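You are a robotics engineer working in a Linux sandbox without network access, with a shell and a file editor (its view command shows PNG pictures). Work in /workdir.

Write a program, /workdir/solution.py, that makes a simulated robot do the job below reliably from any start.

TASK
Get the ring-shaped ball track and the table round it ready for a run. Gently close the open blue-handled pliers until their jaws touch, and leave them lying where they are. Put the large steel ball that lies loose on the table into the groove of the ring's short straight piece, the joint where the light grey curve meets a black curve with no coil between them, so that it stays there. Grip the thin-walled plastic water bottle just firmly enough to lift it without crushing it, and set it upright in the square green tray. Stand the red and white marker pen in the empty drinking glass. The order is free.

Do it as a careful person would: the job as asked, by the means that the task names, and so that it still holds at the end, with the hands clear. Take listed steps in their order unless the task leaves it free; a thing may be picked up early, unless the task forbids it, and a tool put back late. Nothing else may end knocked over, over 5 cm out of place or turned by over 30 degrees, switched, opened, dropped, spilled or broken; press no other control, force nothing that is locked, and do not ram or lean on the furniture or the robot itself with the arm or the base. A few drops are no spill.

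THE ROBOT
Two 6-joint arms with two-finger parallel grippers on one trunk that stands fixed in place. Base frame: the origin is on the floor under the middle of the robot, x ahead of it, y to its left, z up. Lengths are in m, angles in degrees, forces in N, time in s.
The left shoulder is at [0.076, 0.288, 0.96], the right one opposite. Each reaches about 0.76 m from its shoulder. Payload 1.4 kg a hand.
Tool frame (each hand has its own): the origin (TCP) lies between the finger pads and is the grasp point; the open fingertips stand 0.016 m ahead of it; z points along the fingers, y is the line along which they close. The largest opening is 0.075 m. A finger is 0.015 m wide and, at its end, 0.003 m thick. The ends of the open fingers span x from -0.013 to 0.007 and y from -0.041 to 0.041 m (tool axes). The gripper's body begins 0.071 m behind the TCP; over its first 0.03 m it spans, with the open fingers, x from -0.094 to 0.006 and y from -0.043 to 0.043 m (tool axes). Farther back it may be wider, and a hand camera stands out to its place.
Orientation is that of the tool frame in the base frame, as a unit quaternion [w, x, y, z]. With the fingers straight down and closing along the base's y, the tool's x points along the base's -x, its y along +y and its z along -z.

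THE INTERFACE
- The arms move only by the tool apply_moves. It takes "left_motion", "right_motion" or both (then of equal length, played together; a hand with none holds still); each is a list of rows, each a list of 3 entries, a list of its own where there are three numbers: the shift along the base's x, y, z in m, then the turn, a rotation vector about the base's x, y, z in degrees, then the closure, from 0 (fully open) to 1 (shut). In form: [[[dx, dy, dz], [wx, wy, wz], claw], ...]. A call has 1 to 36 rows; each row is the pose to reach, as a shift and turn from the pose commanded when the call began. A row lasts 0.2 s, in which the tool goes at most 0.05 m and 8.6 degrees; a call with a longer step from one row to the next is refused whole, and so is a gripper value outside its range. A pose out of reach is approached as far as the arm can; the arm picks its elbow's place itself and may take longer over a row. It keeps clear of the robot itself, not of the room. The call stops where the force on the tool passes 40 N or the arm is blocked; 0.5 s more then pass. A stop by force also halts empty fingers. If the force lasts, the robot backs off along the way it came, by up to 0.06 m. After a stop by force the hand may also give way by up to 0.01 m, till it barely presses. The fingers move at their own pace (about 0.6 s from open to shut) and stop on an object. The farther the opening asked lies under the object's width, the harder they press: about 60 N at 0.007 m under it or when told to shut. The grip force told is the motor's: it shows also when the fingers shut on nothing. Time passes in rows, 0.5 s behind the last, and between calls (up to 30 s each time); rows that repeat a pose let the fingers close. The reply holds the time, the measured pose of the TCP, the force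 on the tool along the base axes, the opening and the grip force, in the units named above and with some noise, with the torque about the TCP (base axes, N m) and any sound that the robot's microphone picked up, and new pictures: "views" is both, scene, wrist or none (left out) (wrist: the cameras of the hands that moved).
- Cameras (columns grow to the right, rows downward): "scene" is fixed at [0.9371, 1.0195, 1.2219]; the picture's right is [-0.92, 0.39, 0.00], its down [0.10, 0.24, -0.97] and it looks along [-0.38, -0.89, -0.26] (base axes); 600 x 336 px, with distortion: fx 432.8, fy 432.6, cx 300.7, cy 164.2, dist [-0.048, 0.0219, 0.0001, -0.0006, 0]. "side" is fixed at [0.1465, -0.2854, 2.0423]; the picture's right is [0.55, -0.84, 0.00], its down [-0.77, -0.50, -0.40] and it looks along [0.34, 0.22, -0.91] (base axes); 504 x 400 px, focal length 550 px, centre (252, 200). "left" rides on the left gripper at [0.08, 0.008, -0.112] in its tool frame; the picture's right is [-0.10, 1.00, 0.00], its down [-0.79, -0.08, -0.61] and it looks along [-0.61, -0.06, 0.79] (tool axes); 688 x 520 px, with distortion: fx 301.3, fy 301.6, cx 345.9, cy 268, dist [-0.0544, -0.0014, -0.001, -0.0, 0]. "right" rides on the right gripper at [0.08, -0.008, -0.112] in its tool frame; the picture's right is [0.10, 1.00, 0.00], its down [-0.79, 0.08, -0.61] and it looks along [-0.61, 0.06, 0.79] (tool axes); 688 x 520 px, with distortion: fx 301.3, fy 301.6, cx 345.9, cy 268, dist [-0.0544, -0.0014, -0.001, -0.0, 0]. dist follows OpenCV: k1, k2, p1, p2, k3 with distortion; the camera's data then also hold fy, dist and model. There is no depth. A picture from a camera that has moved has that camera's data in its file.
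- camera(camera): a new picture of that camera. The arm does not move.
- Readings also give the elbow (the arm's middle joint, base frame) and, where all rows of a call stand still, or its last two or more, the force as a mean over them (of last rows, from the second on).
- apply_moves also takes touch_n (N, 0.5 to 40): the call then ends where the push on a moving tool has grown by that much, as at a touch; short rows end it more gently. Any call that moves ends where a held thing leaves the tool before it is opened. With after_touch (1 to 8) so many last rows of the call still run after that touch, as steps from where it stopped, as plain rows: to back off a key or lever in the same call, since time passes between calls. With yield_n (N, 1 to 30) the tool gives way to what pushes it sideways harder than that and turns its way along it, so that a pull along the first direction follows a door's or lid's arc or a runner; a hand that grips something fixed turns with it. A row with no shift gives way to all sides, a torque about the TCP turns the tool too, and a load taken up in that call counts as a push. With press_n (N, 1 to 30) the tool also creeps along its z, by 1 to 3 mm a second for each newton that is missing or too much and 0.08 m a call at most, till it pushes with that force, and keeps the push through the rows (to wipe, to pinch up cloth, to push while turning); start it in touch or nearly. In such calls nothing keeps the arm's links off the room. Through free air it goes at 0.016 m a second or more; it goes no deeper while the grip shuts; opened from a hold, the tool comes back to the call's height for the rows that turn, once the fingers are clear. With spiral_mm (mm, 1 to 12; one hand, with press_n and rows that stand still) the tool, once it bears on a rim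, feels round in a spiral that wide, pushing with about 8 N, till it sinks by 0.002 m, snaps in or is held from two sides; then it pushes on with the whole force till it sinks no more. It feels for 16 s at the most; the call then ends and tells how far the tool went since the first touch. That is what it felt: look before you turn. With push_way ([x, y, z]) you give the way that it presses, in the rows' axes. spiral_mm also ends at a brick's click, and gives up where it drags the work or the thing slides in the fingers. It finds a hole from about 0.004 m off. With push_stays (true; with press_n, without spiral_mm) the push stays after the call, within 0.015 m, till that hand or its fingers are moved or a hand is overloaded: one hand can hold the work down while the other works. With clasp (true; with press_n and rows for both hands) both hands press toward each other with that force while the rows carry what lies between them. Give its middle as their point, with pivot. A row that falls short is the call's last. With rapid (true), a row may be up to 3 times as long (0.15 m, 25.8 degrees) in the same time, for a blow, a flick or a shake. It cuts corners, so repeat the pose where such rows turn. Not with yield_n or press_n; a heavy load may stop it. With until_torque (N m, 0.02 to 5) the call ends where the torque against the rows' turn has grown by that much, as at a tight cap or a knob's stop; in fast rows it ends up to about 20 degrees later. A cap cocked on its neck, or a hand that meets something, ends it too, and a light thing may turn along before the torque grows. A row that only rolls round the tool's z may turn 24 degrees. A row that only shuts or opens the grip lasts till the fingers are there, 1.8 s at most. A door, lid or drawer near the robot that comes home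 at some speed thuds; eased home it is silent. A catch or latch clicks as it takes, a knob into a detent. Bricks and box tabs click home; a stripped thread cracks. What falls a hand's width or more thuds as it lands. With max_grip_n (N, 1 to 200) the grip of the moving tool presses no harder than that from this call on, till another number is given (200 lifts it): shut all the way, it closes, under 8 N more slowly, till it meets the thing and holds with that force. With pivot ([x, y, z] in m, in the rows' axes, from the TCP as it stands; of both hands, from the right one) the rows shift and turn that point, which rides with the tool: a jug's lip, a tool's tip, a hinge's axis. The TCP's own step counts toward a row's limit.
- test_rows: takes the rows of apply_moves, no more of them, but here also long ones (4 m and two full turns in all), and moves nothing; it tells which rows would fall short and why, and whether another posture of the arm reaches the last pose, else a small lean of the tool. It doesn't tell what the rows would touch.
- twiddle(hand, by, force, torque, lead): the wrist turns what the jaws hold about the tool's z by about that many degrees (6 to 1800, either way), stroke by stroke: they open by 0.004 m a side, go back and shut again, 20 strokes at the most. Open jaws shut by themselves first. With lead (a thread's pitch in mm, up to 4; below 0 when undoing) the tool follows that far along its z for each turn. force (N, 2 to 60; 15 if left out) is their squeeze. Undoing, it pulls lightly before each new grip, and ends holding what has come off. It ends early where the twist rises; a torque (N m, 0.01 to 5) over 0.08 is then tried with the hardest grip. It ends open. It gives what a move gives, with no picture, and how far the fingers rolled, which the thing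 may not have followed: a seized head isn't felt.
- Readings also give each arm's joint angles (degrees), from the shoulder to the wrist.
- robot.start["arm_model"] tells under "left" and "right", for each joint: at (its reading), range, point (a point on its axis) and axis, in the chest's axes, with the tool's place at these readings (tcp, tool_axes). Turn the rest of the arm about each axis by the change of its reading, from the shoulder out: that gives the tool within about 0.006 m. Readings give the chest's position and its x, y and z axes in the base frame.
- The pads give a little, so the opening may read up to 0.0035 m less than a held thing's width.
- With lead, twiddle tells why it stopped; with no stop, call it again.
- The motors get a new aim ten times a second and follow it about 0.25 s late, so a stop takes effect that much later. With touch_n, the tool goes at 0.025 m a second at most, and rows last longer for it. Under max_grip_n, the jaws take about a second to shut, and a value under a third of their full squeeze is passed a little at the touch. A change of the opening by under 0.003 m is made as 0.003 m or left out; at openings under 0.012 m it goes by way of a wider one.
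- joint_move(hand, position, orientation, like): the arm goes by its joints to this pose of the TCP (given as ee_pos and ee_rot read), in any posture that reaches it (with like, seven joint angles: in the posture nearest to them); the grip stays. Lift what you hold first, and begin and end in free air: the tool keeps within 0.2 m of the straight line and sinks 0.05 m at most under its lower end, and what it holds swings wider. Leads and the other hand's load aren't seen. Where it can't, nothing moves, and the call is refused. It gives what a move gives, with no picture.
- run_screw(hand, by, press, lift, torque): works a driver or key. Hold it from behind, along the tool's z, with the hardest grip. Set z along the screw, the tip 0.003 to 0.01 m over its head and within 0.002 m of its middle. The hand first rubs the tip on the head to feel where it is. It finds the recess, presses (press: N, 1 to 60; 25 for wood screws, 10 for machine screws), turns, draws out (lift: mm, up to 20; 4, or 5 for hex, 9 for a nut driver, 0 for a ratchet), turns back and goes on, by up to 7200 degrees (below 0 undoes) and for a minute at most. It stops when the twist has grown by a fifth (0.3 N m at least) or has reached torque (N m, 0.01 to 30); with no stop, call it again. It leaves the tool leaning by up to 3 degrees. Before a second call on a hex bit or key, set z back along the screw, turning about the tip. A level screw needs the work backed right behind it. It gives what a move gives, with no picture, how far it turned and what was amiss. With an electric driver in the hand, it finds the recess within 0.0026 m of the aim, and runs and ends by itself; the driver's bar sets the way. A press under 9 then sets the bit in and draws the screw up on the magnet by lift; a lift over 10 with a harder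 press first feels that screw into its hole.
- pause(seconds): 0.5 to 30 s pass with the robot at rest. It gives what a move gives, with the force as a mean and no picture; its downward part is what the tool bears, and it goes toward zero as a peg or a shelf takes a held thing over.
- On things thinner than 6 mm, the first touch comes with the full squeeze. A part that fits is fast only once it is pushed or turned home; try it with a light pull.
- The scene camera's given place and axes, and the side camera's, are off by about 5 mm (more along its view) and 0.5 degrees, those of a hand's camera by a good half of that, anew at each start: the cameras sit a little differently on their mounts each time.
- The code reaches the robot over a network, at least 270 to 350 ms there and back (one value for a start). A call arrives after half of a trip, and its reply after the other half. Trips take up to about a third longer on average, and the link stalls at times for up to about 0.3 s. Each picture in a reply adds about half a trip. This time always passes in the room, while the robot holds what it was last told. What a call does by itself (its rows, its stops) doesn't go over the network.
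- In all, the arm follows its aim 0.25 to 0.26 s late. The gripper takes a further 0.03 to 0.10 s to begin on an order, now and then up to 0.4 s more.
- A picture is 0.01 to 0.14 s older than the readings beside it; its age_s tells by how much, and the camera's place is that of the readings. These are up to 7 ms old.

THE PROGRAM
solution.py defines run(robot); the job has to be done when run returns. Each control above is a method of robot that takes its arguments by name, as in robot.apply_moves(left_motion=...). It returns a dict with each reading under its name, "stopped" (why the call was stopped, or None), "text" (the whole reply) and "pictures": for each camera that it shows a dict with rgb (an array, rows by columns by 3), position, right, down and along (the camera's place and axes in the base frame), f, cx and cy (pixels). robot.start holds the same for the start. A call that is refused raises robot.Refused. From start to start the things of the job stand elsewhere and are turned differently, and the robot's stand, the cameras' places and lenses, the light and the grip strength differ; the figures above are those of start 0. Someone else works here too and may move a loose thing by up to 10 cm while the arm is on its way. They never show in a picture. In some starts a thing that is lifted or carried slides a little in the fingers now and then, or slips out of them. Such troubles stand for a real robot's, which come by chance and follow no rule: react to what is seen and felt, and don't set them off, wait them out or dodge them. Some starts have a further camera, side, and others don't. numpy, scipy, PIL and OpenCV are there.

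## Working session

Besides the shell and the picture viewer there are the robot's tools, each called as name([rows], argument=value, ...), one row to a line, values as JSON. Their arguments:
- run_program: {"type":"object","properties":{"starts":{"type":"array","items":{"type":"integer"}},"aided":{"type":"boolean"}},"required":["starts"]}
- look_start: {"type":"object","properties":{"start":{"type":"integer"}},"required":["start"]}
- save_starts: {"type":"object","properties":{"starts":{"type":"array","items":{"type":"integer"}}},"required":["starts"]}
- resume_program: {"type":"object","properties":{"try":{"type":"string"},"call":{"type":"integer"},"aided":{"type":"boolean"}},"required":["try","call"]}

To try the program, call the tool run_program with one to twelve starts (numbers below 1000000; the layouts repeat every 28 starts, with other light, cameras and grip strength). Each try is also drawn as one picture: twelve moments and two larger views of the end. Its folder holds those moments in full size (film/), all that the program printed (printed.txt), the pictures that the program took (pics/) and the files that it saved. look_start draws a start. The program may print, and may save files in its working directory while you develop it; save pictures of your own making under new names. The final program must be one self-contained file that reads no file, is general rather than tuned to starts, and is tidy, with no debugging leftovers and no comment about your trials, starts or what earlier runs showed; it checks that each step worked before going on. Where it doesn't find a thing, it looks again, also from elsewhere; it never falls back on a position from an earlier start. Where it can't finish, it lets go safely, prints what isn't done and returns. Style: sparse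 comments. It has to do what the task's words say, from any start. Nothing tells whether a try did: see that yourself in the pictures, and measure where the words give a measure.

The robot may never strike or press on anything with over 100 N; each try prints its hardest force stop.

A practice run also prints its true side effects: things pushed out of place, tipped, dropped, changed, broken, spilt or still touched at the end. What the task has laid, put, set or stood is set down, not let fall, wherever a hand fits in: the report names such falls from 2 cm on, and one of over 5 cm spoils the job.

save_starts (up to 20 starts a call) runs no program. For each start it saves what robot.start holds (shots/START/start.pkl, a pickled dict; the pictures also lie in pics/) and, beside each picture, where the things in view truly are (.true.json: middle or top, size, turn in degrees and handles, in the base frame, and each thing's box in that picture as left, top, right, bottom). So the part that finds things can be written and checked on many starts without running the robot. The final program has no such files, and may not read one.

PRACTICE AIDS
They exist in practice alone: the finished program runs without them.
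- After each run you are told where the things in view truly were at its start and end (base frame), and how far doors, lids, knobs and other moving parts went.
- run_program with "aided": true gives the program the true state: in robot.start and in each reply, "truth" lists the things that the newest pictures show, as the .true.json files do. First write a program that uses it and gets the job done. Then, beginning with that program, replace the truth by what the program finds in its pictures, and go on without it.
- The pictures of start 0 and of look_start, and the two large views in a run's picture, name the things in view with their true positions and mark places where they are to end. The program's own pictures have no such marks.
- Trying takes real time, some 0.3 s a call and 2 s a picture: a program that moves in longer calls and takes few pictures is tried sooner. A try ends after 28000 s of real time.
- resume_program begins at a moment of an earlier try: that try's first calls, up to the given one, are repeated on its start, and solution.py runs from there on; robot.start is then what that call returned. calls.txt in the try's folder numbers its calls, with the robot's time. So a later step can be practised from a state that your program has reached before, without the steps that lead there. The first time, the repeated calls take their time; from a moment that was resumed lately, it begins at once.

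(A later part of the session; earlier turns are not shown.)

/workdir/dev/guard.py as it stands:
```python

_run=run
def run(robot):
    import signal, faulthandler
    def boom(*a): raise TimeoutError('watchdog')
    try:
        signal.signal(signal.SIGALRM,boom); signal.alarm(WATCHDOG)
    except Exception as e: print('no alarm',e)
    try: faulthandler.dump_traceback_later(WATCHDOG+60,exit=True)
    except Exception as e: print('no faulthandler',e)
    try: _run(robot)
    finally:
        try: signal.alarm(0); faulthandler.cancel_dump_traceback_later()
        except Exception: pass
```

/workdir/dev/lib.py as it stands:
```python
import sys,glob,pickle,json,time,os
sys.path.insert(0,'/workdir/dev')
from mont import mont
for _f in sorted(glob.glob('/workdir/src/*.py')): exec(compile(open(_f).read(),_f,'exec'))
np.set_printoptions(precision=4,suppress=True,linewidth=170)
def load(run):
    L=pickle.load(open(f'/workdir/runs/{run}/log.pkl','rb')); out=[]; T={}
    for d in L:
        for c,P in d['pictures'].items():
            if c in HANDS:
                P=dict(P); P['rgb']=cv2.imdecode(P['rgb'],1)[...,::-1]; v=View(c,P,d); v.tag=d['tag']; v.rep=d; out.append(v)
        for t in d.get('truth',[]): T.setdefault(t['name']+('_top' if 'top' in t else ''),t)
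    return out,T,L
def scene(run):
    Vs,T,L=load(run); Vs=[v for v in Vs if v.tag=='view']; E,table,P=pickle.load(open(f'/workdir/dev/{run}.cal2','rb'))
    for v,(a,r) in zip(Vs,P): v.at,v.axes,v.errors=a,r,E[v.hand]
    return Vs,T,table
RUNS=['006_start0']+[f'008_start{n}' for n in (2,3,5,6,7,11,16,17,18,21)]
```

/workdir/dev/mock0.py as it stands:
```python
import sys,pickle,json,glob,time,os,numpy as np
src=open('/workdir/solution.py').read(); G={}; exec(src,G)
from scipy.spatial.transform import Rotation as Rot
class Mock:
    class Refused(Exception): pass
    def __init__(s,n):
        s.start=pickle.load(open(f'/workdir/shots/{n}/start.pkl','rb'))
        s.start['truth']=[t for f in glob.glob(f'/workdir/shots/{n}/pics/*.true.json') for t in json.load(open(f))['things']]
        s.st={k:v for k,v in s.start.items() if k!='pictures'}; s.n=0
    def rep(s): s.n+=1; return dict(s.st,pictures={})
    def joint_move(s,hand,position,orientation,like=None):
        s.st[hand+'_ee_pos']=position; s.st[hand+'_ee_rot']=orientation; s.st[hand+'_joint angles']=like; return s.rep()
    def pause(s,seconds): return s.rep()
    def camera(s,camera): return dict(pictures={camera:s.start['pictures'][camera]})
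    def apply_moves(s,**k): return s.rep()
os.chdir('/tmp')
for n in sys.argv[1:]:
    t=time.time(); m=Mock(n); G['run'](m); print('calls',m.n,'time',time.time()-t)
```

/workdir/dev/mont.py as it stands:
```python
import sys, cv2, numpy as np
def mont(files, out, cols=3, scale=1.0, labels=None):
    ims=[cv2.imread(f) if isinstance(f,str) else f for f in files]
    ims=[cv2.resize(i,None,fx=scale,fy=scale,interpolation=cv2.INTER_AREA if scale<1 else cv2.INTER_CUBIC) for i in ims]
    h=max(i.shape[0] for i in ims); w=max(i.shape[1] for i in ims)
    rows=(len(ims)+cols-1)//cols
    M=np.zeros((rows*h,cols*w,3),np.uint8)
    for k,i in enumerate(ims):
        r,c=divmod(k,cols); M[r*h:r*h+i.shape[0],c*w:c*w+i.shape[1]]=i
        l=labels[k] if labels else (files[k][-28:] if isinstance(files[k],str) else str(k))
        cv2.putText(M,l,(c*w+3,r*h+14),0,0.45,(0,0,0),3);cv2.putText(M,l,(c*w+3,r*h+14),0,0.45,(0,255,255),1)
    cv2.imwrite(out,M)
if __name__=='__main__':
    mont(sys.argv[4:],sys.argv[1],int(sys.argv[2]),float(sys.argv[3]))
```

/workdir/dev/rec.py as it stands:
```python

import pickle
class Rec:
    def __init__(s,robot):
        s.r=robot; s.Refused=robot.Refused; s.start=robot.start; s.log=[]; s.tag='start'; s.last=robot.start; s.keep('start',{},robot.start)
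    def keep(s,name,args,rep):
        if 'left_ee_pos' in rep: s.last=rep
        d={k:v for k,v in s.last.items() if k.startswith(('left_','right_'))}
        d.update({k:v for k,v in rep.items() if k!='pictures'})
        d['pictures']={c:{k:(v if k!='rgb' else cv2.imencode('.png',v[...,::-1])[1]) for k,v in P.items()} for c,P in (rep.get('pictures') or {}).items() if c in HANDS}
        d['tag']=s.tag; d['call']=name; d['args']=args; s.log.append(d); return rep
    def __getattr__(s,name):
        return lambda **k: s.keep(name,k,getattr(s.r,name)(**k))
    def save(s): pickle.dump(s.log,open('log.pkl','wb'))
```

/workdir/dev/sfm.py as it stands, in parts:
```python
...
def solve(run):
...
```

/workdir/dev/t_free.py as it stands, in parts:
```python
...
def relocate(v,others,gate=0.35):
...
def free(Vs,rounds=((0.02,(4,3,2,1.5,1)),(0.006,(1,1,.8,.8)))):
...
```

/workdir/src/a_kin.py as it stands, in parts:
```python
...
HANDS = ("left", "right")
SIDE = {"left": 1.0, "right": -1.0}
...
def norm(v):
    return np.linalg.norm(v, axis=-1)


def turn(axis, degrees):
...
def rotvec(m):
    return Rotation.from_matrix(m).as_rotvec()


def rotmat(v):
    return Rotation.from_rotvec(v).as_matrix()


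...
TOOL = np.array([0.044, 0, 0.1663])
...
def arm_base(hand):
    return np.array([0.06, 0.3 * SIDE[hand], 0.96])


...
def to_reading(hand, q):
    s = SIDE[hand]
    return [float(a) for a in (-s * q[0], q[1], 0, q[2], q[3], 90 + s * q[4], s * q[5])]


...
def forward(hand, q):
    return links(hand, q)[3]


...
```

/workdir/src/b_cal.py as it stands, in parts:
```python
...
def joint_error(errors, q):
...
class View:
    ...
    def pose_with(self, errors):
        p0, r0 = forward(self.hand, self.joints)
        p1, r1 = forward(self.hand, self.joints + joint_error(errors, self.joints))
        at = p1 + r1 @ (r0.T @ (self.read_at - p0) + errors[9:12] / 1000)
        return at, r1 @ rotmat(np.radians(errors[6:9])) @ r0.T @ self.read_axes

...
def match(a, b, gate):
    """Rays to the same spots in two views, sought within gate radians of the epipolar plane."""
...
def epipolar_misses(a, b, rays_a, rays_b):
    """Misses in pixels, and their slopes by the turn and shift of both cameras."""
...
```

View /tmp/a.png

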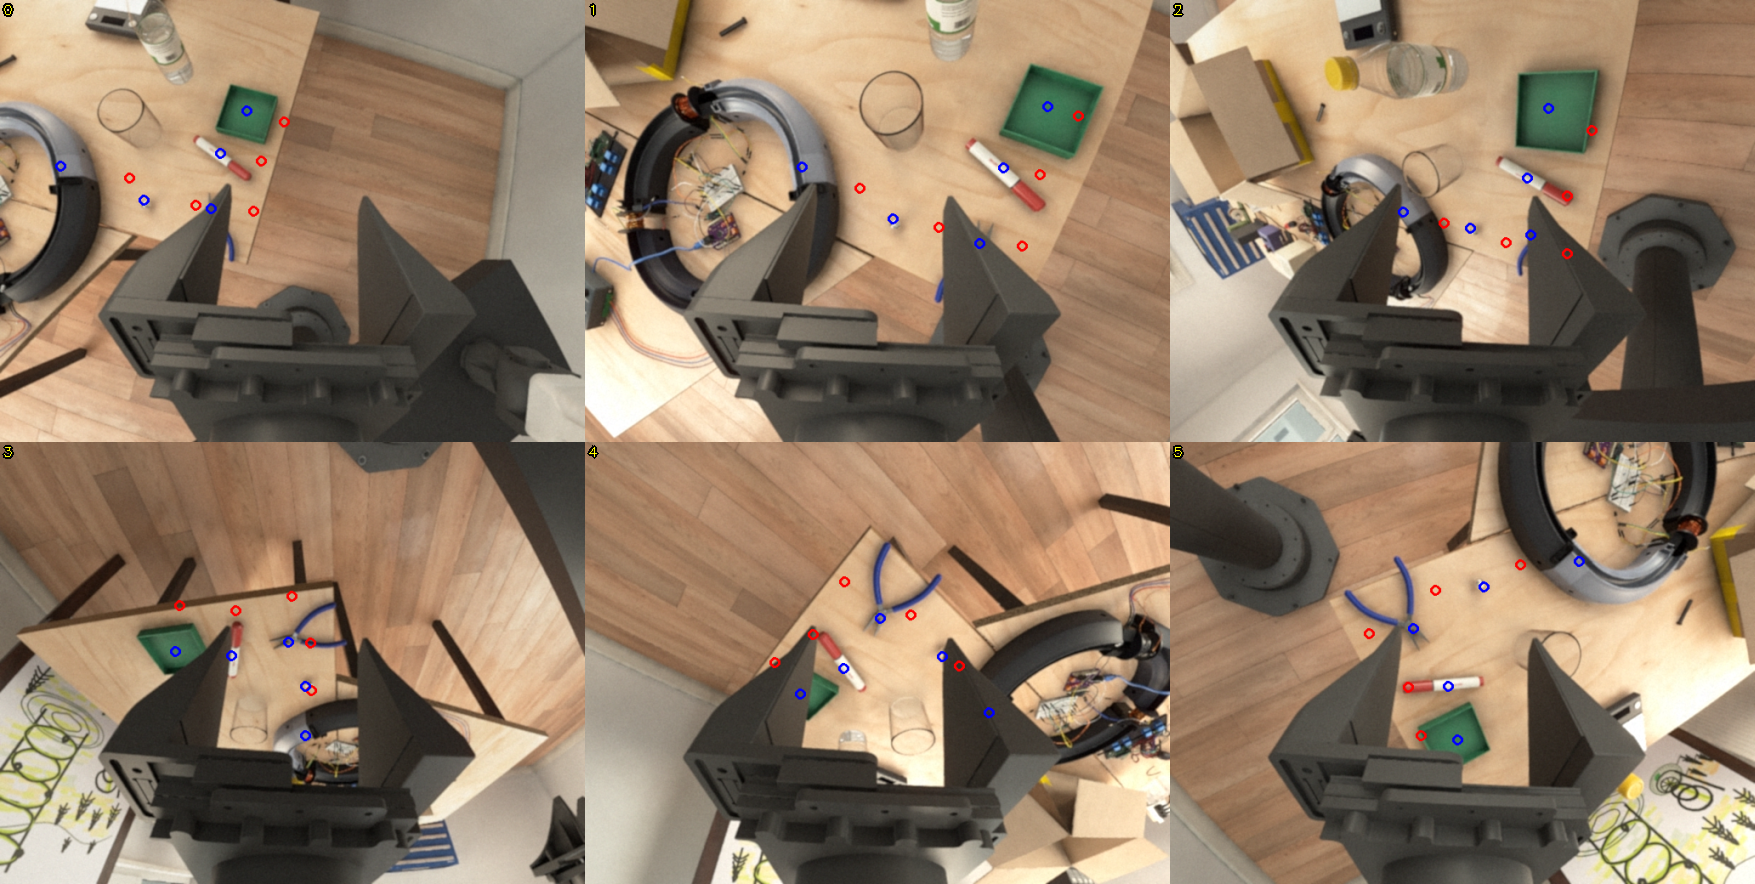

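```bash
cd /workdir; cat > dev/t_model.py <<'E'
exec(open('/workdir/dev/lib.py').read())
def pose(v,e,ex):
    q=v.joints; dq=joint_error(e,q)+ex['gain']*np.radians(q-[0,30,70,60,0,0])
    p0,r0=forward(v.hand,q); p1,r1=forward(v.hand,q+dq)
    p1=p1+r1@ex['tool']/1e3; r1=r1@rotmat(np.radians(ex['toolr']))
    B=rotmat(np.radians(ex['baser'])); b=arm_base(v.hand); p1=b+B@(p1-b)+ex['base']/1e3; r1=B@r1
    return p1+r1@(r0.T@(v.read_at-p0)+e[9:12]/1e3), r1@rotmat(np.radians(e[6:9]))@r0.T@v.read_axes
EX=dict(gain=6,tool=3,toolr=3,base=3,baser=3)
SP=dict(gain=5,tool=30,toolr=5,base=50,baser=10)
def fit(run,on,verbose=False):
    Vs,T,L=D[run]
    def split(x):
        out={}; k=7
        for h in HANDS:
            e=x[k:k+15]; k+=15; ex={n:np.zeros(m) for n,m in EX.items()}
            for n in on: ex[n]=x[k:k+EX[n]]; k+=EX[n]
            out[h]=(e,ex)
        return out
    sp=np.r_[[3]*3,[30]*3,0.03,np.tile(np.concatenate([ARM_SPREAD*np.r_[[4]*6,[1]*9]]+[[SP[n]]*EX[n] for n in on]),2)]
    x0=np.r_[np.zeros(7),np.tile(np.r_[ARM_USUAL,np.zeros(sum(EX[n] for n in on))],2)]
    def f(x):
        S=split(x); G=rotmat(np.radians(x[:3])); c=np.array([.5,0,.9]); r=[]
        for v in Vs:
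            a,A=pose(v,*S[v.hand]); r.append(np.r_[np.degrees(rotvec(G@v.axes@A.T))/0.15,(c+(1+x[6])*G@(v.at-c)+x[3:6]/1e3-a)/0.001])
        return np.r_[np.concatenate(r),(x-x0)/sp]
    s=least_squares(f,x0,x_scale=sp); r=s.fun[:84].reshape(2,7,6)
    if verbose:
        for h,(e,ex) in split(s.x).items(): print('   ',h,e.round(2),{n:ex[n].round(1) for n in on})
        print('    gauge',s.x[:7].round(3))
    return (r**2).sum((1,2)).round(0)
D={}
for run in RUNS:
    Vs,T,L=load(run); Vs=[v for v in Vs if v.tag=='view']; P=pickle.load(open(f'/workdir/dev/{run}.free','rb'))
    for v,(a,r) in zip(Vs,P): v.at,v.axes=a,r
    D[run]=Vs,T,L
if __name__=='__main__':
  for on in ([],['base'],['base','baser'],['gain'],['tool'],['toolr']):
    print(on,[fit(r,on,r=='008_start3').tolist() for r in ('008_start3','008_start6','008_start5','008_start17')])
E
export OMP_NUM_THREADS=1; time python dev/t_model.py
```

```text
    left [-1.7  -0.07 -2.97  5.03  0.74 -3.43 -0.15 -0.01 -0.04  1.04  1.49 -2.55  0.05 -0.02  0.27] {}
    right [-2.74  0.96 -5.51 12.36  3.26  2.    0.2   0.02  0.04 -4.85 -1.42  5.51  0.27  0.06  0.53] {}
    gauge [  0.762  -0.156  -1.95  -12.938  -6.127  17.311  -0.003]
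[] [[37.0, 464.0], [15.0, 15.0], [13.0, 9.0], [16.0, 13.0]]
    left [ 0.03  0.22 -0.34  2.23  0.82 -3.56 -0.18 -0.01 -0.03 -0.31  1.3   2.62  0.04 -0.01  0.27] {'base': array([-6.7, -3.1,  8.3])}
    right [-1.01  0.6  -9.05 16.1   3.35  1.89  0.17  0.03  0.05 -3.38 -1.78 -0.94  0.28  0.05  0.53] {'base': array([ 22.5,  -1.7, -31.7])}
    gauge [ 0.917 -0.149 -0.3   -5.694  1.718  8.434 -0.004]
['base'] [[39.0, 430.0], [12.0, 14.0], [12.0, 8.0], [15.0, 13.0]]
    left [-0.08 -0.06 -1.2   2.84  0.37 -2.93 -0.04  0.   -0.03  0.46  1.46  0.1   0.03  0.04  0.32] {'base': array([-2.8,  1.8,  1.4]), 'baser': array([-0.3,  0.5, -0.4])}
    right [-0.16  0.15 -9.52 16.2   3.68  1.38  0.05  0.1   0.05 -2.71 -1.86 -3.53  0.27  0.08  0.57] {'base': array([ 22.9,  -4.4, -24. ]), 'baser': array([-2.1,  0.9, -0.7])}
    gauge [-0.276  0.416 -0.46  -7.233  0.926  8.158 -0.005]
['base', 'baser'] [[15.0, 406.0], [8.0, 11.0], [11.0, 7.0], [15.0, 12.0]]
    left [-2.42  0.41 -3.58  6.11  0.09 -2.86 -0.02  0.19 -0.03  1.34  1.69 -4.23  0.03  0.03  0.28] {'gain': array([-0.3,  0. , -0.3, -0.6, -1. , -0.1])}
    right [-2.32  2.23 -4.3  12.81  3.3   1.53  0.12  0.68  0.06 -3.49 -1.73 -0.89  0.05  0.12  0.43] {'gain': array([-0.5,  0.7, -2.2, -1.3, -2.6, -0.2])}
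    gauge [  0.451   1.236  -2.329 -23.274 -10.366  16.683  -0.009]
['gain'] [[32.0, 267.0], [8.0, 10.0], [8.0, 6.0], [11.0, 9.0]]
    left [-1.65 -0.07 -2.62  4.69  0.74 -3.4  -0.15 -0.01 -0.    0.01  0.02 -0.02  0.05 -0.02  0.28] {'tool': array([ 0.8,  1.5, -2.1])}
    right [-2.74  1.   -5.53 12.31  3.27  2.02  0.21  0.02  0.01 -0.05 -0.02  0.07  0.26  0.06  0.54] {'tool': array([-5.5, -1.5,  7.1])}
    gauge [  0.756  -0.162  -1.894 -12.354  -5.822  15.857  -0.005]
['tool'] [[36.0, 465.0], [15.0, 14.0], [12.0, 9.0], [16.0, 13.0]]
    left [-1.7  -0.06 -2.97  5.01  0.74 -4.64 -0.02 -0.01 -0.02  1.06  0.88 -2.48  0.05 -0.02  0.28] {'toolr': array([-0.1,  0. , -1.2])}
    right [-2.74  0.96 -5.51 12.35  3.26  3.39  0.03  0.01  0.03 -4.82 -0.72  5.6   0.27  0.06  0.53] {'toolr': array([0.2, 0. , 1.4])}
    gauge [  0.762  -0.156  -1.949 -12.861  -6.132  17.208  -0.003]
['toolr'] [[37.0, 464.0], [15.0, 14.0], [13.0, 9.0], [16.0, 13.0]]
real	0m19.114s
user	0m18.913s
sys	0m0.176s
```

```bash
cd /workdir; cat > /tmp/v.py <<'E'
src=open('/workdir/dev/t_model.py').read().split("if __name__")[0]
src=src.replace("s=least_squares(f,x0,x_scale=sp);","s=least_squares(f,x0,x_scale=sp,loss='cauchy',f_scale=2);").replace("    if verbose:\n","    if verbose:\n        print(r[1].round(1))\n")
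exec(src)
for on in ([],['base']): print(fit('008_start3',on,True))
E
export OMP_NUM_THREADS=1; time python /tmp/v.py
```

```text
[[ 15.5  -5.7 -10.5  -1.6  -0.3  -0.8]
 [ -0.    0.8   4.1   0.7   3.8 -16. ]
 [ -0.5  -0.9   0.1  -0.2  -9.6   0. ]
 [  1.4   0.3  -0.2   0.2  -1.4  -0.5]
 [ -1.1   2.1  -0.3   0.3   0.5   0.8]
 [ -2.6  -0.4  -0.1  -0.8  -0.5   0.2]
 [  0.3 -10.9  -0.2   1.1   1.   10.2]]
    left [-2.53  0.03 -1.7   3.41  0.34 -2.93 -0.04 -0.03 -0.03  1.22  1.51 -1.11  0.04  0.04  0.31] {}
    right [-3.18  0.52 -2.5  12.36  2.64  2.26  0.15 -0.07  0.03 -6.83 -1.75  7.42  0.1   0.01  0.25] {}
    gauge [  0.128   0.056  -2.544 -16.282 -16.007  10.204  -0.002]
[  14. 1009.]
[[ 14.4  -3.2 -10.6  -1.7  -0.5  -0.7]
 [  0.1   0.9   4.3   0.7   2.9 -15.4]
 [ -0.2  -0.9   0.3   0.4 -10.    0.1]
 [  0.8   1.4  -0.2   0.1  -0.3  -0.5]
 [ -1.3   2.2  -0.2   0.2   0.5   0.7]
 [ -2.5  -0.7  -0.1  -1.1  -0.9   0.3]
 [  0.   -9.3  -0.5   0.6   0.5  11.1]]
    left [ 0.39  0.12 -0.84  2.51  0.37 -2.99 -0.05 -0.03 -0.03  0.72  1.44  0.55  0.03  0.04  0.32] {'base': array([-8. , -3.7,  2.2])}
    right [-0.09 -0.36 -4.89 15.11  2.61  2.04  0.09 -0.03  0.04 -5.58 -2.31  1.4   0.16  0.    0.23] {'base': array([ 30.4,  -1. , -22. ])}
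    gauge [ 0.193  0.059  0.332 -7.252  1.697  6.86  -0.002]
[ 14. 928.]
real	0m8.109s
user	0m7.947s
sys	0m0.160s
```

```bash
cd /workdir; cat > dev/x6.py <<'E'
WATCHDOG=500
A=np.array([21,30,62,60,20,-95.])
PARK=np.array([-20,0,92,76,0,0.])
def mir(h,q): return q*np.array([-SIDE[h],1,1,1,-SIDE[h],-SIDE[h]])
def run(robot):
    b=Rec(robot)
    def jm(h,q):
        p,r=forward(h,q); b.joint_move(hand=h,position=p.tolist(),orientation=Rotation.from_matrix(r).as_quat(scalar_first=True).tolist(),like=to_reading(h,q))
    try:
        for h in HANDS: jm(h,mir(h,PARK))
        b.tag='view'; h='right'
        D=[[0]*6,[15,0,0,0,0,0],[-15,0,0,0,0,0],[0]*6,[0,-12,0,0,0,0],[0,-24,0,0,0,0],[0]*6,[0,0,-12,0,0,0],[0,0,-24,0,0,0],[0,0,0,20,0,0],[0,0,0,-15,0,0],[0,0,0,-30,0,0],[0,0,0,0,20,0],[0,0,0,0,-20,0],[0,0,0,0,-40,0],[0,0,0,0,0,40],[0,0,0,0,0,80],[0,0,0,0,0,130],[0,0,0,0,0,190],[0]*6]
        for d in D: jm(h,A+d); b.pause(seconds=1.5); b.camera(camera=h)
    finally: b.save()
E
cat src/a_kin.py dev/rec.py dev/x6.py dev/guard.py > solution.py; timeout 60 python dev/mock0.py 1
```

```text
calls 42 time 0.2984318733215332
```

run_program(starts=[3], aided=true)

```text
start 3: the program ran to its end; ended at 92 s after 62 calls; force stops 0; side effects: none; picture: runs/009_start3/film.png
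truly, at the start (base frame, m): pliers handle middle [0.445, -0.044, 0.755], turned to 25.0 degrees (shut 0.0, open 30.0); large steel ball middle [0.569, 0.059, 0.759], turned 5.0 degrees; straight track groove top [0.69, 0.156, 0.791], turned -10.0 degrees; water bottle middle [0.798, -0.12, 0.856], turned 150.0 degrees; pin tray top [0.636, -0.198, 0.752], turned -135.0 degrees; marker pen middle [0.578, -0.11, 0.759], turned -156.0 degrees; rinsing glass middle [0.703, -0.001, 0.796], turned -139.0 degrees; long-nose pliers middle [0.481, -0.014, 0.755], turned -45.0 degrees; pin tray middle [0.636, -0.198, 0.76], turned -135.0 degrees; speckled track curve middle [0.589, 0.231, 0.787], turned -135.0 degrees; coil lead middle [0.519, 0.388, 0.796]
truly, at the end (base frame, m): pliers handle middle [0.445, -0.044, 0.755], turned to 25.0 degrees (shut 0.0, open 30.0); large steel ball middle [0.569, 0.059, 0.759], turned 5.0 degrees; straight track groove top [0.69, 0.156, 0.791], turned -10.0 degrees; water bottle middle [0.798, -0.12, 0.856], turned 150.0 degrees; pin tray top [0.636, -0.198, 0.752], turned -135.0 degrees; marker pen middle [0.578, -0.11, 0.759], turned -156.0 degrees; rinsing glass middle [0.703, -0.001, 0.796], turned -139.0 degrees; long-nose pliers middle [0.481, -0.014, 0.755], turned -45.0 degrees; coil lead middle [0.519, 0.388, 0.796]; lid middle [0.798, -0.12, 0.96], turned 150.0 degrees; taped coil middle [0.552, 0.365, 0.789], turned -98.0 degrees; pin tray middle [0.636, -0.198, 0.76], turned -135.0 degrees; sensor wire middle [0.496, 0.562, 0.754]; straight track piece middle [0.69, 0.152, 0.781], turned -10.0 degrees; sensor wire middle [0.504, 0.562, 0.755]; speckled track curve middle [0.589, 0.231, 0.787], turned -135.0 degrees
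truly, parts that move: pliers handle turns from 0 (shut) to 30 (open) degrees: 25 at the start, 25 to 25 on the way, 25 at the end
```

```bash
cd /workdir; cat > /tmp/v.py <<'E'
exec(open('/workdir/dev/t_free.py').read().split("if __name__")[0])
Vs,T,L=load('008_start3'); Vs=[v for v in Vs if v.tag=='view']
for v,(a,r) in zip(Vs,pickle.load(open('/workdir/dev/008_start3.free','rb'))): v.at,v.axes=a,r
N,T,L=load('009_start3'); N=[v for v in N if v.tag=='view']
good=[Vs[k] for k in (0,1,2,5,6,10,12,8)]
E=np.array([-3.18,0.52,-2.5,12.36,2.64,2.26,0.15,-0.07,0.03,-6.83,-1.75,7.42,0.1,0.01,0.25])
for v in N:
    v.at,v.axes=v.pose_with(E*0); v.axes=v.pose_with(E)[1]; v.at,v.axes,n=relocate(v,good,0.2); v.n=n
print(free(Vs[:7]+N,((0.01,(2,1.5,1,1,.8)),)))
for v in N:
    a,r=v.at,v.axes; p0,r0=forward(v.hand,v.joints); D=r@v.read_axes.T
    p1=a+D@(p0-v.read_at); Y=turn(2,v.joints[0]); w0=p0-r0@TOOL; w1=p1-D@r0@TOOL
    print(v.n,v.joints,'dcam',(Y.T@(a-v.read_at)*1e3).round(0),'dtcp',(Y.T@(p1-p0)*1e3).round(0),'dW',(Y.T@(w1-w0)*1e3).round(0),'rot',np.degrees(Y.T@rotvec(D)).round(1))
pickle.dump([(v.at,v.axes) for v in N],open('/workdir/dev/009_start3.free','wb'))
E
export OMP_NUM_THREADS=1; time python /tmp/v.py
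```

```text
29585
330 [ 21.2  29.2  62.7  59.5  19.2 -95.2] dcam [ 12. -18. -19.] dtcp [ -9. -13. -30.] dW [ 19. -18. -21.] rot [ 1.1 10.6  2.4]
70 [ 36.4  30.7  62.   60.1  19.6 -95.6] dcam [  8. -27. -19.] dtcp [-14. -22. -29.] dW [ 15. -28. -22.] rot [ 1.5 10.8  2.4]
305 [  5.8  29.4  62.9  59.7  20.3 -94.2] dcam [ 15.  -9. -19.] dtcp [ -6.  -5. -29.] dW [ 21.  -9. -20.] rot [ 0.9 10.5  2.1]
325 [ 21.1  30.1  62.3  59.8  19.6 -95.3] dcam [ 12. -18. -20.] dtcp [ -9. -14. -30.] dW [ 19. -19. -22.] rot [ 1.2 10.6  2.4]
107 [ 21.2  17.9  61.   61.2  19.3 -95. ] dcam [ 16. -18. -22.] dtcp [ -3. -13. -37.] dW [ 23. -18. -23.] rot [ 0.7 10.7  2.6]
81 [ 21.4   5.4  61.8  60.3  19.3 -95.1] dcam [ 21. -16. -23.] dtcp [  6. -11. -41.] dW [ 28. -16. -22.] rot [ 0.1 10.7  2.7]
323 [ 20.9  30.7  63.5  58.8  20.8 -95. ] dcam [ 13. -20. -21.] dtcp [ -8. -16. -31.] dW [ 19. -21. -23.] rot [ 1.3 10.6  2.1]
82 [ 20.9  29.7  49.7  60.2  20.  -94.8] dcam [ 14. -19. -25.] dtcp [ -4. -15. -39.] dW [ 21. -19. -25.] rot [ 0.6 10.7  2.3]
95 [ 20.9  29.1  38.9  59.3  19.6 -94.7] dcam [ 15. -18. -30.] dtcp [ -0. -14. -49.] dW [ 22. -18. -29.] rot [-0.  10.7  2.4]
201 [ 21.   31.2  61.   75.2  20.7 -95.1] dcam [ 14. -19. -16.] dtcp [ -8. -15. -20.] dW [ 19. -19. -19.] rot [ 1.5 10.   1.8]
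92 [ 20.9  30.8  62.   45.1  19.6 -94.7] dcam [ 15. -19. -25.] dtcp [ -4. -15. -41.] dW [ 21. -19. -25.] rot [ 0.5 10.9  2.3]
90 [ 20.9  30.8  62.2  29.9  19.5 -94.8] dcam [ 16. -19. -31.] dtcp [  3. -15. -51.] dW [ 23. -20. -29.] rot [-0.2 10.9  2.4]
90 [ 21.   30.2  61.7  60.1  39.6 -95.2] dcam [ 21. -21. -19.] dtcp [ -1. -17. -28.] dW [ 19. -20. -24.] rot [ 1.3 10.1  1.9]
364 [ 20.9  30.8  61.6  60.7   0.3 -94.7] dcam [  4. -17. -22.] dtcp [-13. -13. -32.] dW [ 19. -19. -21.] rot [ 1.3 11.3  2.3]
354 [ 21.   30.6  62.2  60.1 -19.7 -95. ] dcam [ -2. -15. -25.] dtcp [-12. -12. -35.] dW [ 20. -19. -21.] rot [ 1.6 11.9  2.3]
40 [ 21.   30.   62.8  59.4  19.6 -55.5] dcam [  9. -21.  -5.] dtcp [ -8. -15. -24.] dW [ 21. -19. -20.] rot [ 1.1 10.6  2.1]
228 [ 21.   30.   62.1  60.1  19.8 -15.2] dcam [  7. -17.  -2.] dtcp [ -7. -11. -23.] dW [ 25. -15. -21.] rot [ 1.  10.6  2. ]
17 [21.  29.9 62.1 60.2 19.8 34.7] dcam [  4. -15.  -7.] dtcp [ -9. -11. -21.] dW [ 23. -15. -17.] rot [ 1.3 10.7  2.1]
14 [21.  30.  61.9 60.  19.8 94.6] dcam [ -9.  -7. -48.] dtcp [-22.  -4. -46.] dW [ -1. -12. -37.] rot [2.3 7.5 1.3]
289 [ 21.   30.   62.3  59.7  19.9 -94.9] dcam [ 13. -19. -20.] dtcp [ -9. -15. -30.] dW [ 19. -19. -22.] rot [ 1.2 10.6  2.3]
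real	0m18.026s
user	0m18.697s
sys	0m0.574s
```

```bash
cd /workdir; cat > /tmp/v.py <<'E'
exec(open('/workdir/dev/t_model.py').read().split("D={}")[0])
N,T,L=load('009_start3'); N=[v for v in N if v.tag=='view']
for v,(a,r) in zip(N,pickle.load(open('/workdir/dev/009_start3.free','rb'))): v.at,v.axes=a,r
N=[v for k,v in enumerate(N) if k not in(17,18)]
Vs,T,L=load('008_start3'); Vs=[v for v in Vs if v.tag=='view']
for v,(a,r) in zip(Vs,pickle.load(open('/workdir/dev/008_start3.free','rb'))): v.at,v.axes=a,r
Z={n:np.zeros(m) for n,m in EX.items()}
def res(x,N):
    r=[]
    for v in N:
        a,A=pose(v,x[:15],dict(Z,base=x[15:18],baser=x[18:21])); r.append(np.r_[np.degrees(rotvec(v.axes@A.T))/0.15,(v.at-a)/0.001])
    return np.array(r)
sp=np.r_[ARM_SPREAD*np.r_[[4]*6,[1]*9],[50]*3,[.5]*3]; x0=np.r_[ARM_USUAL,np.zeros(6)]
s=least_squares(lambda x:np.r_[res(x,N).ravel(),(x-x0)/sp],x0,x_scale=sp); print(s.x.round(2),s.cost*2); print(res(s.x,N).std(0)); print(res(s.x,Vs[7:]).round(1))
E
export OMP_NUM_THREADS=1; time python /tmp/v.py
```

```text
[-0.35  0.93 -1.72 10.16  2.24  1.94  0.15  0.04  0.02 -4.29 -0.73 -2.13  0.01  0.07  0.44 27.35 -2.86 -8.07 -0.61  0.93 -0.  ] 99.1443148846011
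[0.6503 0.8711 0.8361 0.8401 1.1915 0.9208]
[[ 12.7  -3.9 -11.1   0.5  -6.6  -1.2]
 [ -3.4   3.2   5.2   5.9   2.8 -17. ]
 [  3.    0.9   1.7   1.4  -7.8  -0.2]
 [  3.7   0.3   0.3   0.4  -3.7  -1.3]
 [ -1.2   3.7  -0.    0.7  -4.1   0.5]
 [ -1.1   1.3   0.2  -2.2  -2.2  -0.1]
 [  3.3 -12.7   0.6   3.9   1.8  11.5]]
real	0m0.996s
user	0m0.954s
sys	0m0.036s
```

```bash
cd /workdir; cat >> /tmp/v.py <<'E'
exec(open('/workdir/dev/t_free.py').read().split("if __name__")[0].split('\n',1)[1])
import copy
good=Vs[:7]+[N[k] for k in (0,1,2,4,5,8,11,14,16)]
def inl(v):
    n=0
    for o in good:
        a,b=match(v,o,0.006); n+=(np.abs(epipolar_misses(v,o,a,b)[0])<.8).sum()
    return n
def refine(v):
    for gate,scs in((0.05,(8,6,4,3,2,1.5,1)),(0.006,(1,1,.8))):
        P=[(o,*match(v,o,gate)) for o in good]
        for sc in scs:
            H=np.eye(6);g=0
            for o,a,b in P:
                m,s=epipolar_misses(v,o,a,b); m=m/sc; w=1/(1+m*m); s=s[:,:6]/sc*w[:,None]; H=H+s.T@s; g=g+s.T@(m*w)
            e=-np.linalg.solve(H,g); v.axes=rotmat(e[:3])@v.axes; v.at=v.at+e[3:]
    return np.sqrt(np.diag(np.linalg.inv(H)))*0.4/np.r_[[np.radians(.15)]*3,[.001]*3]
for v in Vs[7:]:
    n0=inl(v); w=copy.copy(v); w.at,w.axes=pose(v,s.x[:15],dict(Z,base=s.x[15:18],baser=s.x[18:21])); n1=inl(w); sd=refine(w); print(n0,n1,inl(w),res(s.x,[w]).round(1),sd.round(1))
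E
export OMP_NUM_THREADS=1; time python /tmp/v.py | tail -7
```

```text
1182 400 1171 [[ 12.4  -4.3 -11.5   0.3  -5.4  -2.5]] [0.1 0.  0.  0.1 0.1 0.1]
1064 358 1073 [[ -2.6   4.5   5.8   7.6   1.7 -16.6]] [0.  0.1 0.1 0.1 0.  0.1]
320 329 340 [[ 2.4  2.1  1.1  2.4 -1.4 -1.8]] [0.2 0.2 0.2 0.3 0.4 0.2]
1130 783 1155 [[ 2.7  0.8 -0.2  1.7 -1.1 -0.5]] [0.1 0.1 0.1 0.1 0.2 0.2]
1212 654 1233 [[-1.2  4.1 -0.   1.9 -3.7 -0.3]] [0.  0.  0.1 0.1 0.1 0.1]
1832 941 1811 [[-2.1  1.9 -0.4 -1.2 -0.1  0.5]] [0.  0.  0.  0.  0.1 0.1]
1556 182 1564 [[  3.4 -12.9   0.9   4.2   1.9  10.6]] [0.1 0.  0.  0.1 0.1 0.1]
real	0m12.824s
user	0m12.001s
sys	0m1.850s
```

```bash
cd /workdir; python - <<'E'
s=open('dev/x6.py').read()
a=s.index("        D=[[0]*6"); b=s.index("    finally")
s=s[:a]+"""        S=np.array([[60,5,86,81,-48,86],[48,43,49,51,-33,105],[21,34,56,64,23,-95],[9,-10,121,11,28,-107]],float)
        for q in S: jm(h,q); b.camera(camera=h); b.pause(seconds=2); b.camera(camera=h)
        for k in (.75,.5,.25,0): jm(h,S[2]+k*(S[3]-S[2])); b.pause(seconds=1); b.camera(camera=h)
        jm(h,S[3]); b.pause(seconds=1); b.camera(camera=h)
        jm(h,S[1]); b.pause(seconds=1); b.camera(camera=h)
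        jm(h,S[0]); b.pause(seconds=1); b.camera(camera=h)
"""+s[b:]
open('dev/x7.py','w').write(s)
E
cat src/a_kin.py dev/rec.py dev/x7.py dev/guard.py > solution.py; timeout 60 python dev/mock0.py 1
```

```text
calls 24 time 0.23142743110656738
```

run_program(starts=[3])

```text
start 3: the program ran to its end; ended at 57 s after 39 calls; force stops 0; side effects: none; picture: runs/010_start3/film.png
truly, at the start (base frame, m): pliers handle middle [0.445, -0.044, 0.755], turned to 25.0 degrees (shut 0.0, open 30.0); large steel ball middle [0.569, 0.059, 0.759], turned 5.0 degrees; straight track groove top [0.69, 0.156, 0.791], turned -10.0 degrees; water bottle middle [0.798, -0.12, 0.856], turned 150.0 degrees; pin tray top [0.636, -0.198, 0.752], turned -135.0 degrees; marker pen middle [0.578, -0.11, 0.759], turned -156.0 degrees; rinsing glass middle [0.703, -0.001, 0.796], turned -139.0 degrees; long-nose pliers middle [0.481, -0.014, 0.755], turned -45.0 degrees; pin tray middle [0.636, -0.198, 0.76], turned -135.0 degrees; speckled track curve middle [0.589, 0.231, 0.787], turned -135.0 degrees; coil lead middle [0.519, 0.388, 0.796]
truly, at the end (base frame, m): pliers handle middle [0.445, -0.044, 0.755], turned to 25.0 degrees (shut 0.0, open 30.0); large steel ball middle [0.569, 0.059, 0.759], turned 5.0 degrees; straight track groove top [0.69, 0.156, 0.791], turned -10.0 degrees; water bottle middle [0.798, -0.12, 0.856], turned 150.0 degrees; pin tray top [0.636, -0.198, 0.752], turned -135.0 degrees; marker pen middle [0.578, -0.11, 0.759], turned -156.0 degrees; rinsing glass middle [0.703, -0.001, 0.796], turned -139.0 degrees; coil lead middle [0.519, 0.388, 0.796]; steel ball middle [0.549, 0.341, 0.798], turned -135.0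 degrees; taped coil middle [0.552, 0.365, 0.789], turned -98.0 degrees; sensor wire middle [0.496, 0.562, 0.754]; sensor wire middle [0.504, 0.562, 0.755]; sensor wire middle [0.617, 0.344, 0.792]; sensor wire middle [0.616, 0.331, 0.791]; coil lead middle [0.513, 0.582, 0.752]; long-nose pliers middle [0.481, -0.014, 0.755], turned -45.0 degrees
truly, parts that move: pliers handle turns from 0 (shut) to 30 (open) degrees: 25 at the start, 25 to 25 on the way, 25 at the end
```

```bash
cd /workdir; python - <<'E'
s=open('/tmp/v.py').read()
a=s.index("for v in Vs[7:]:\n    n0")
s=s[:a]+"""M,T,L=load('010_start3')
for w in M[2:]:
    best=None
    for k in (None,7,8,13):
        u=copy.copy(w)
        if k is None: u.at,u.axes=pose(u,s.x[:15],dict(Z,base=s.x[15:18],baser=s.x[18:21]))
        elif norm(Vs[k].joints-w.joints)<5: u.at,u.axes=Vs[k].at,Vs[k].axes
        else: continue
        refine(u); u.cache=w.cache; n=inl(u)
        if best is None or n>best[0]: best=n,u
    n,u=best; print(w.joints,n,(res(s.x,[u])[0]*[.15,.15,.15,1,1,1]).round(1),w.rep['time'])
"""
open('/tmp/w.py','w').write(s)
E
export OMP_NUM_THREADS=1; time python /tmp/w.py | tail -15
```

```text
[-0.35  0.93 -1.72 10.16  2.24  1.94  0.15  0.04  0.02 -4.29 -0.73 -2.13  0.01  0.07  0.44 27.35 -2.86 -8.07 -0.61  0.93 -0.  ] 99.1443148846011
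[0.6503 0.8711 0.8361 0.8401 1.1915 0.9208]
[[ 12.7  -3.9 -11.1   0.5  -6.6  -1.2]
 [ -3.4   3.2   5.2   5.9   2.8 -17. ]
 [  3.    0.9   1.7   1.4  -7.8  -0.2]
 [  3.7   0.3   0.3   0.4  -3.7  -1.3]
 [ -1.2   3.7  -0.    0.7  -4.1   0.5]
 [ -1.1   1.3   0.2  -2.2  -2.2  -0.1]
 [  3.3 -12.7   0.6   3.9   1.8  11.5]]Traceback (most recent call last):
  File "/tmp/w.py", line 42, in <module>
    n,u=best; print(w.joints,n,(res(s.x,[u])[0]*[.15,.15,.15,1,1,1]).round(1),w.rep['time'])
                                                                              ~~~~~^^^^^^^^
KeyError: 'time'

real	0m4.900s
user	0m4.935s
sys	0m0.681s
```

```bash
cd /workdir; sed -i "s/,w.rep\['time'\])/)/; s/for w in M\[2:\]:/for w in [m for m in M if m.tag=='view']:/" /tmp/w.py; export OMP_NUM_THREADS=1; time python /tmp/w.py | tail -15
```

```text
[ 60.8   6.7  84.6  82.4 -47.2  84.9] 1191 [ 2.1 -0.8 -1.7 -0.7 -4.2 -1.1]
[ 60.2   5.6  86.   81.4 -47.5  85.6] 1096 [ 0.2  0.5  0.7  3.6 -4.3  0. ]
[ 48.3  42.1  49.2  50.2 -33.1 106.2] 1176 [ -0.5   0.6   0.8   5.7   1.5 -15.4]
[ 48.3  42.4  49.4  50.5 -33.1 105.5] 1146 [-0.1  0.1  0.5  1.5 -0.1  0.8]
[ 21.1  34.7  55.9  63.4  22.5 -94.7] 1673 [-0.1  0.1  0.2 -1.7  0.3  0.3]
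[ 21.1  34.7  56.   64.   22.5 -94.7] 1772 [-0.1  0.1  0.1 -2.1  0.8 -0.2]
[   9.2   -9.2  120.3   12.2   27.8 -106.7] 1558 [ 0.5 -1.8  0.1  4.2  2.7  9.7]
[   9.2   -9.4  120.8   11.7   27.8 -106.7] 1579 [ 0.2  0.   0.1  2.1  2.5 -1.3]
[  11.8    0.3  105.3   23.5   27.  -104.3] 1659 [ 0.2 -0.1 -0.2  2.4  0.4  0.6]
[  14.8   11.2   89.3   36.7   25.9 -101.6] 2084 [ 0.1 -0.  -0.3  1.5  0.5  1. ]
[ 17.7  22.3  72.6  50.3  24.9 -98.3] 2108 [ 0.  -0.  -0.2  1.1 -0.3  1.8]
[ 20.8  33.3  57.   63.4  23.4 -95.2] 1657 [-0.1  0.  -0.2  0.  -0.8  1.4]
[   9.1   -9.3  120.1   11.9   27.8 -106.4] 1482 [ 0.3 -0.   0.2  1.4  0.6 -1.8]
[ 48.   42.2  49.5  50.7 -32.7 104.5] 989 [-0.2 -0.3  0.1  0.3 -0.8 -0.1]
[ 60.1   6.   85.2  81.8 -47.5  85.2] 1122 [ 0.1  0.5  0.5  4.2 -2.8 -1.7]
real	0m24.400s
user	0m22.243s
sys	0m3.540s
```

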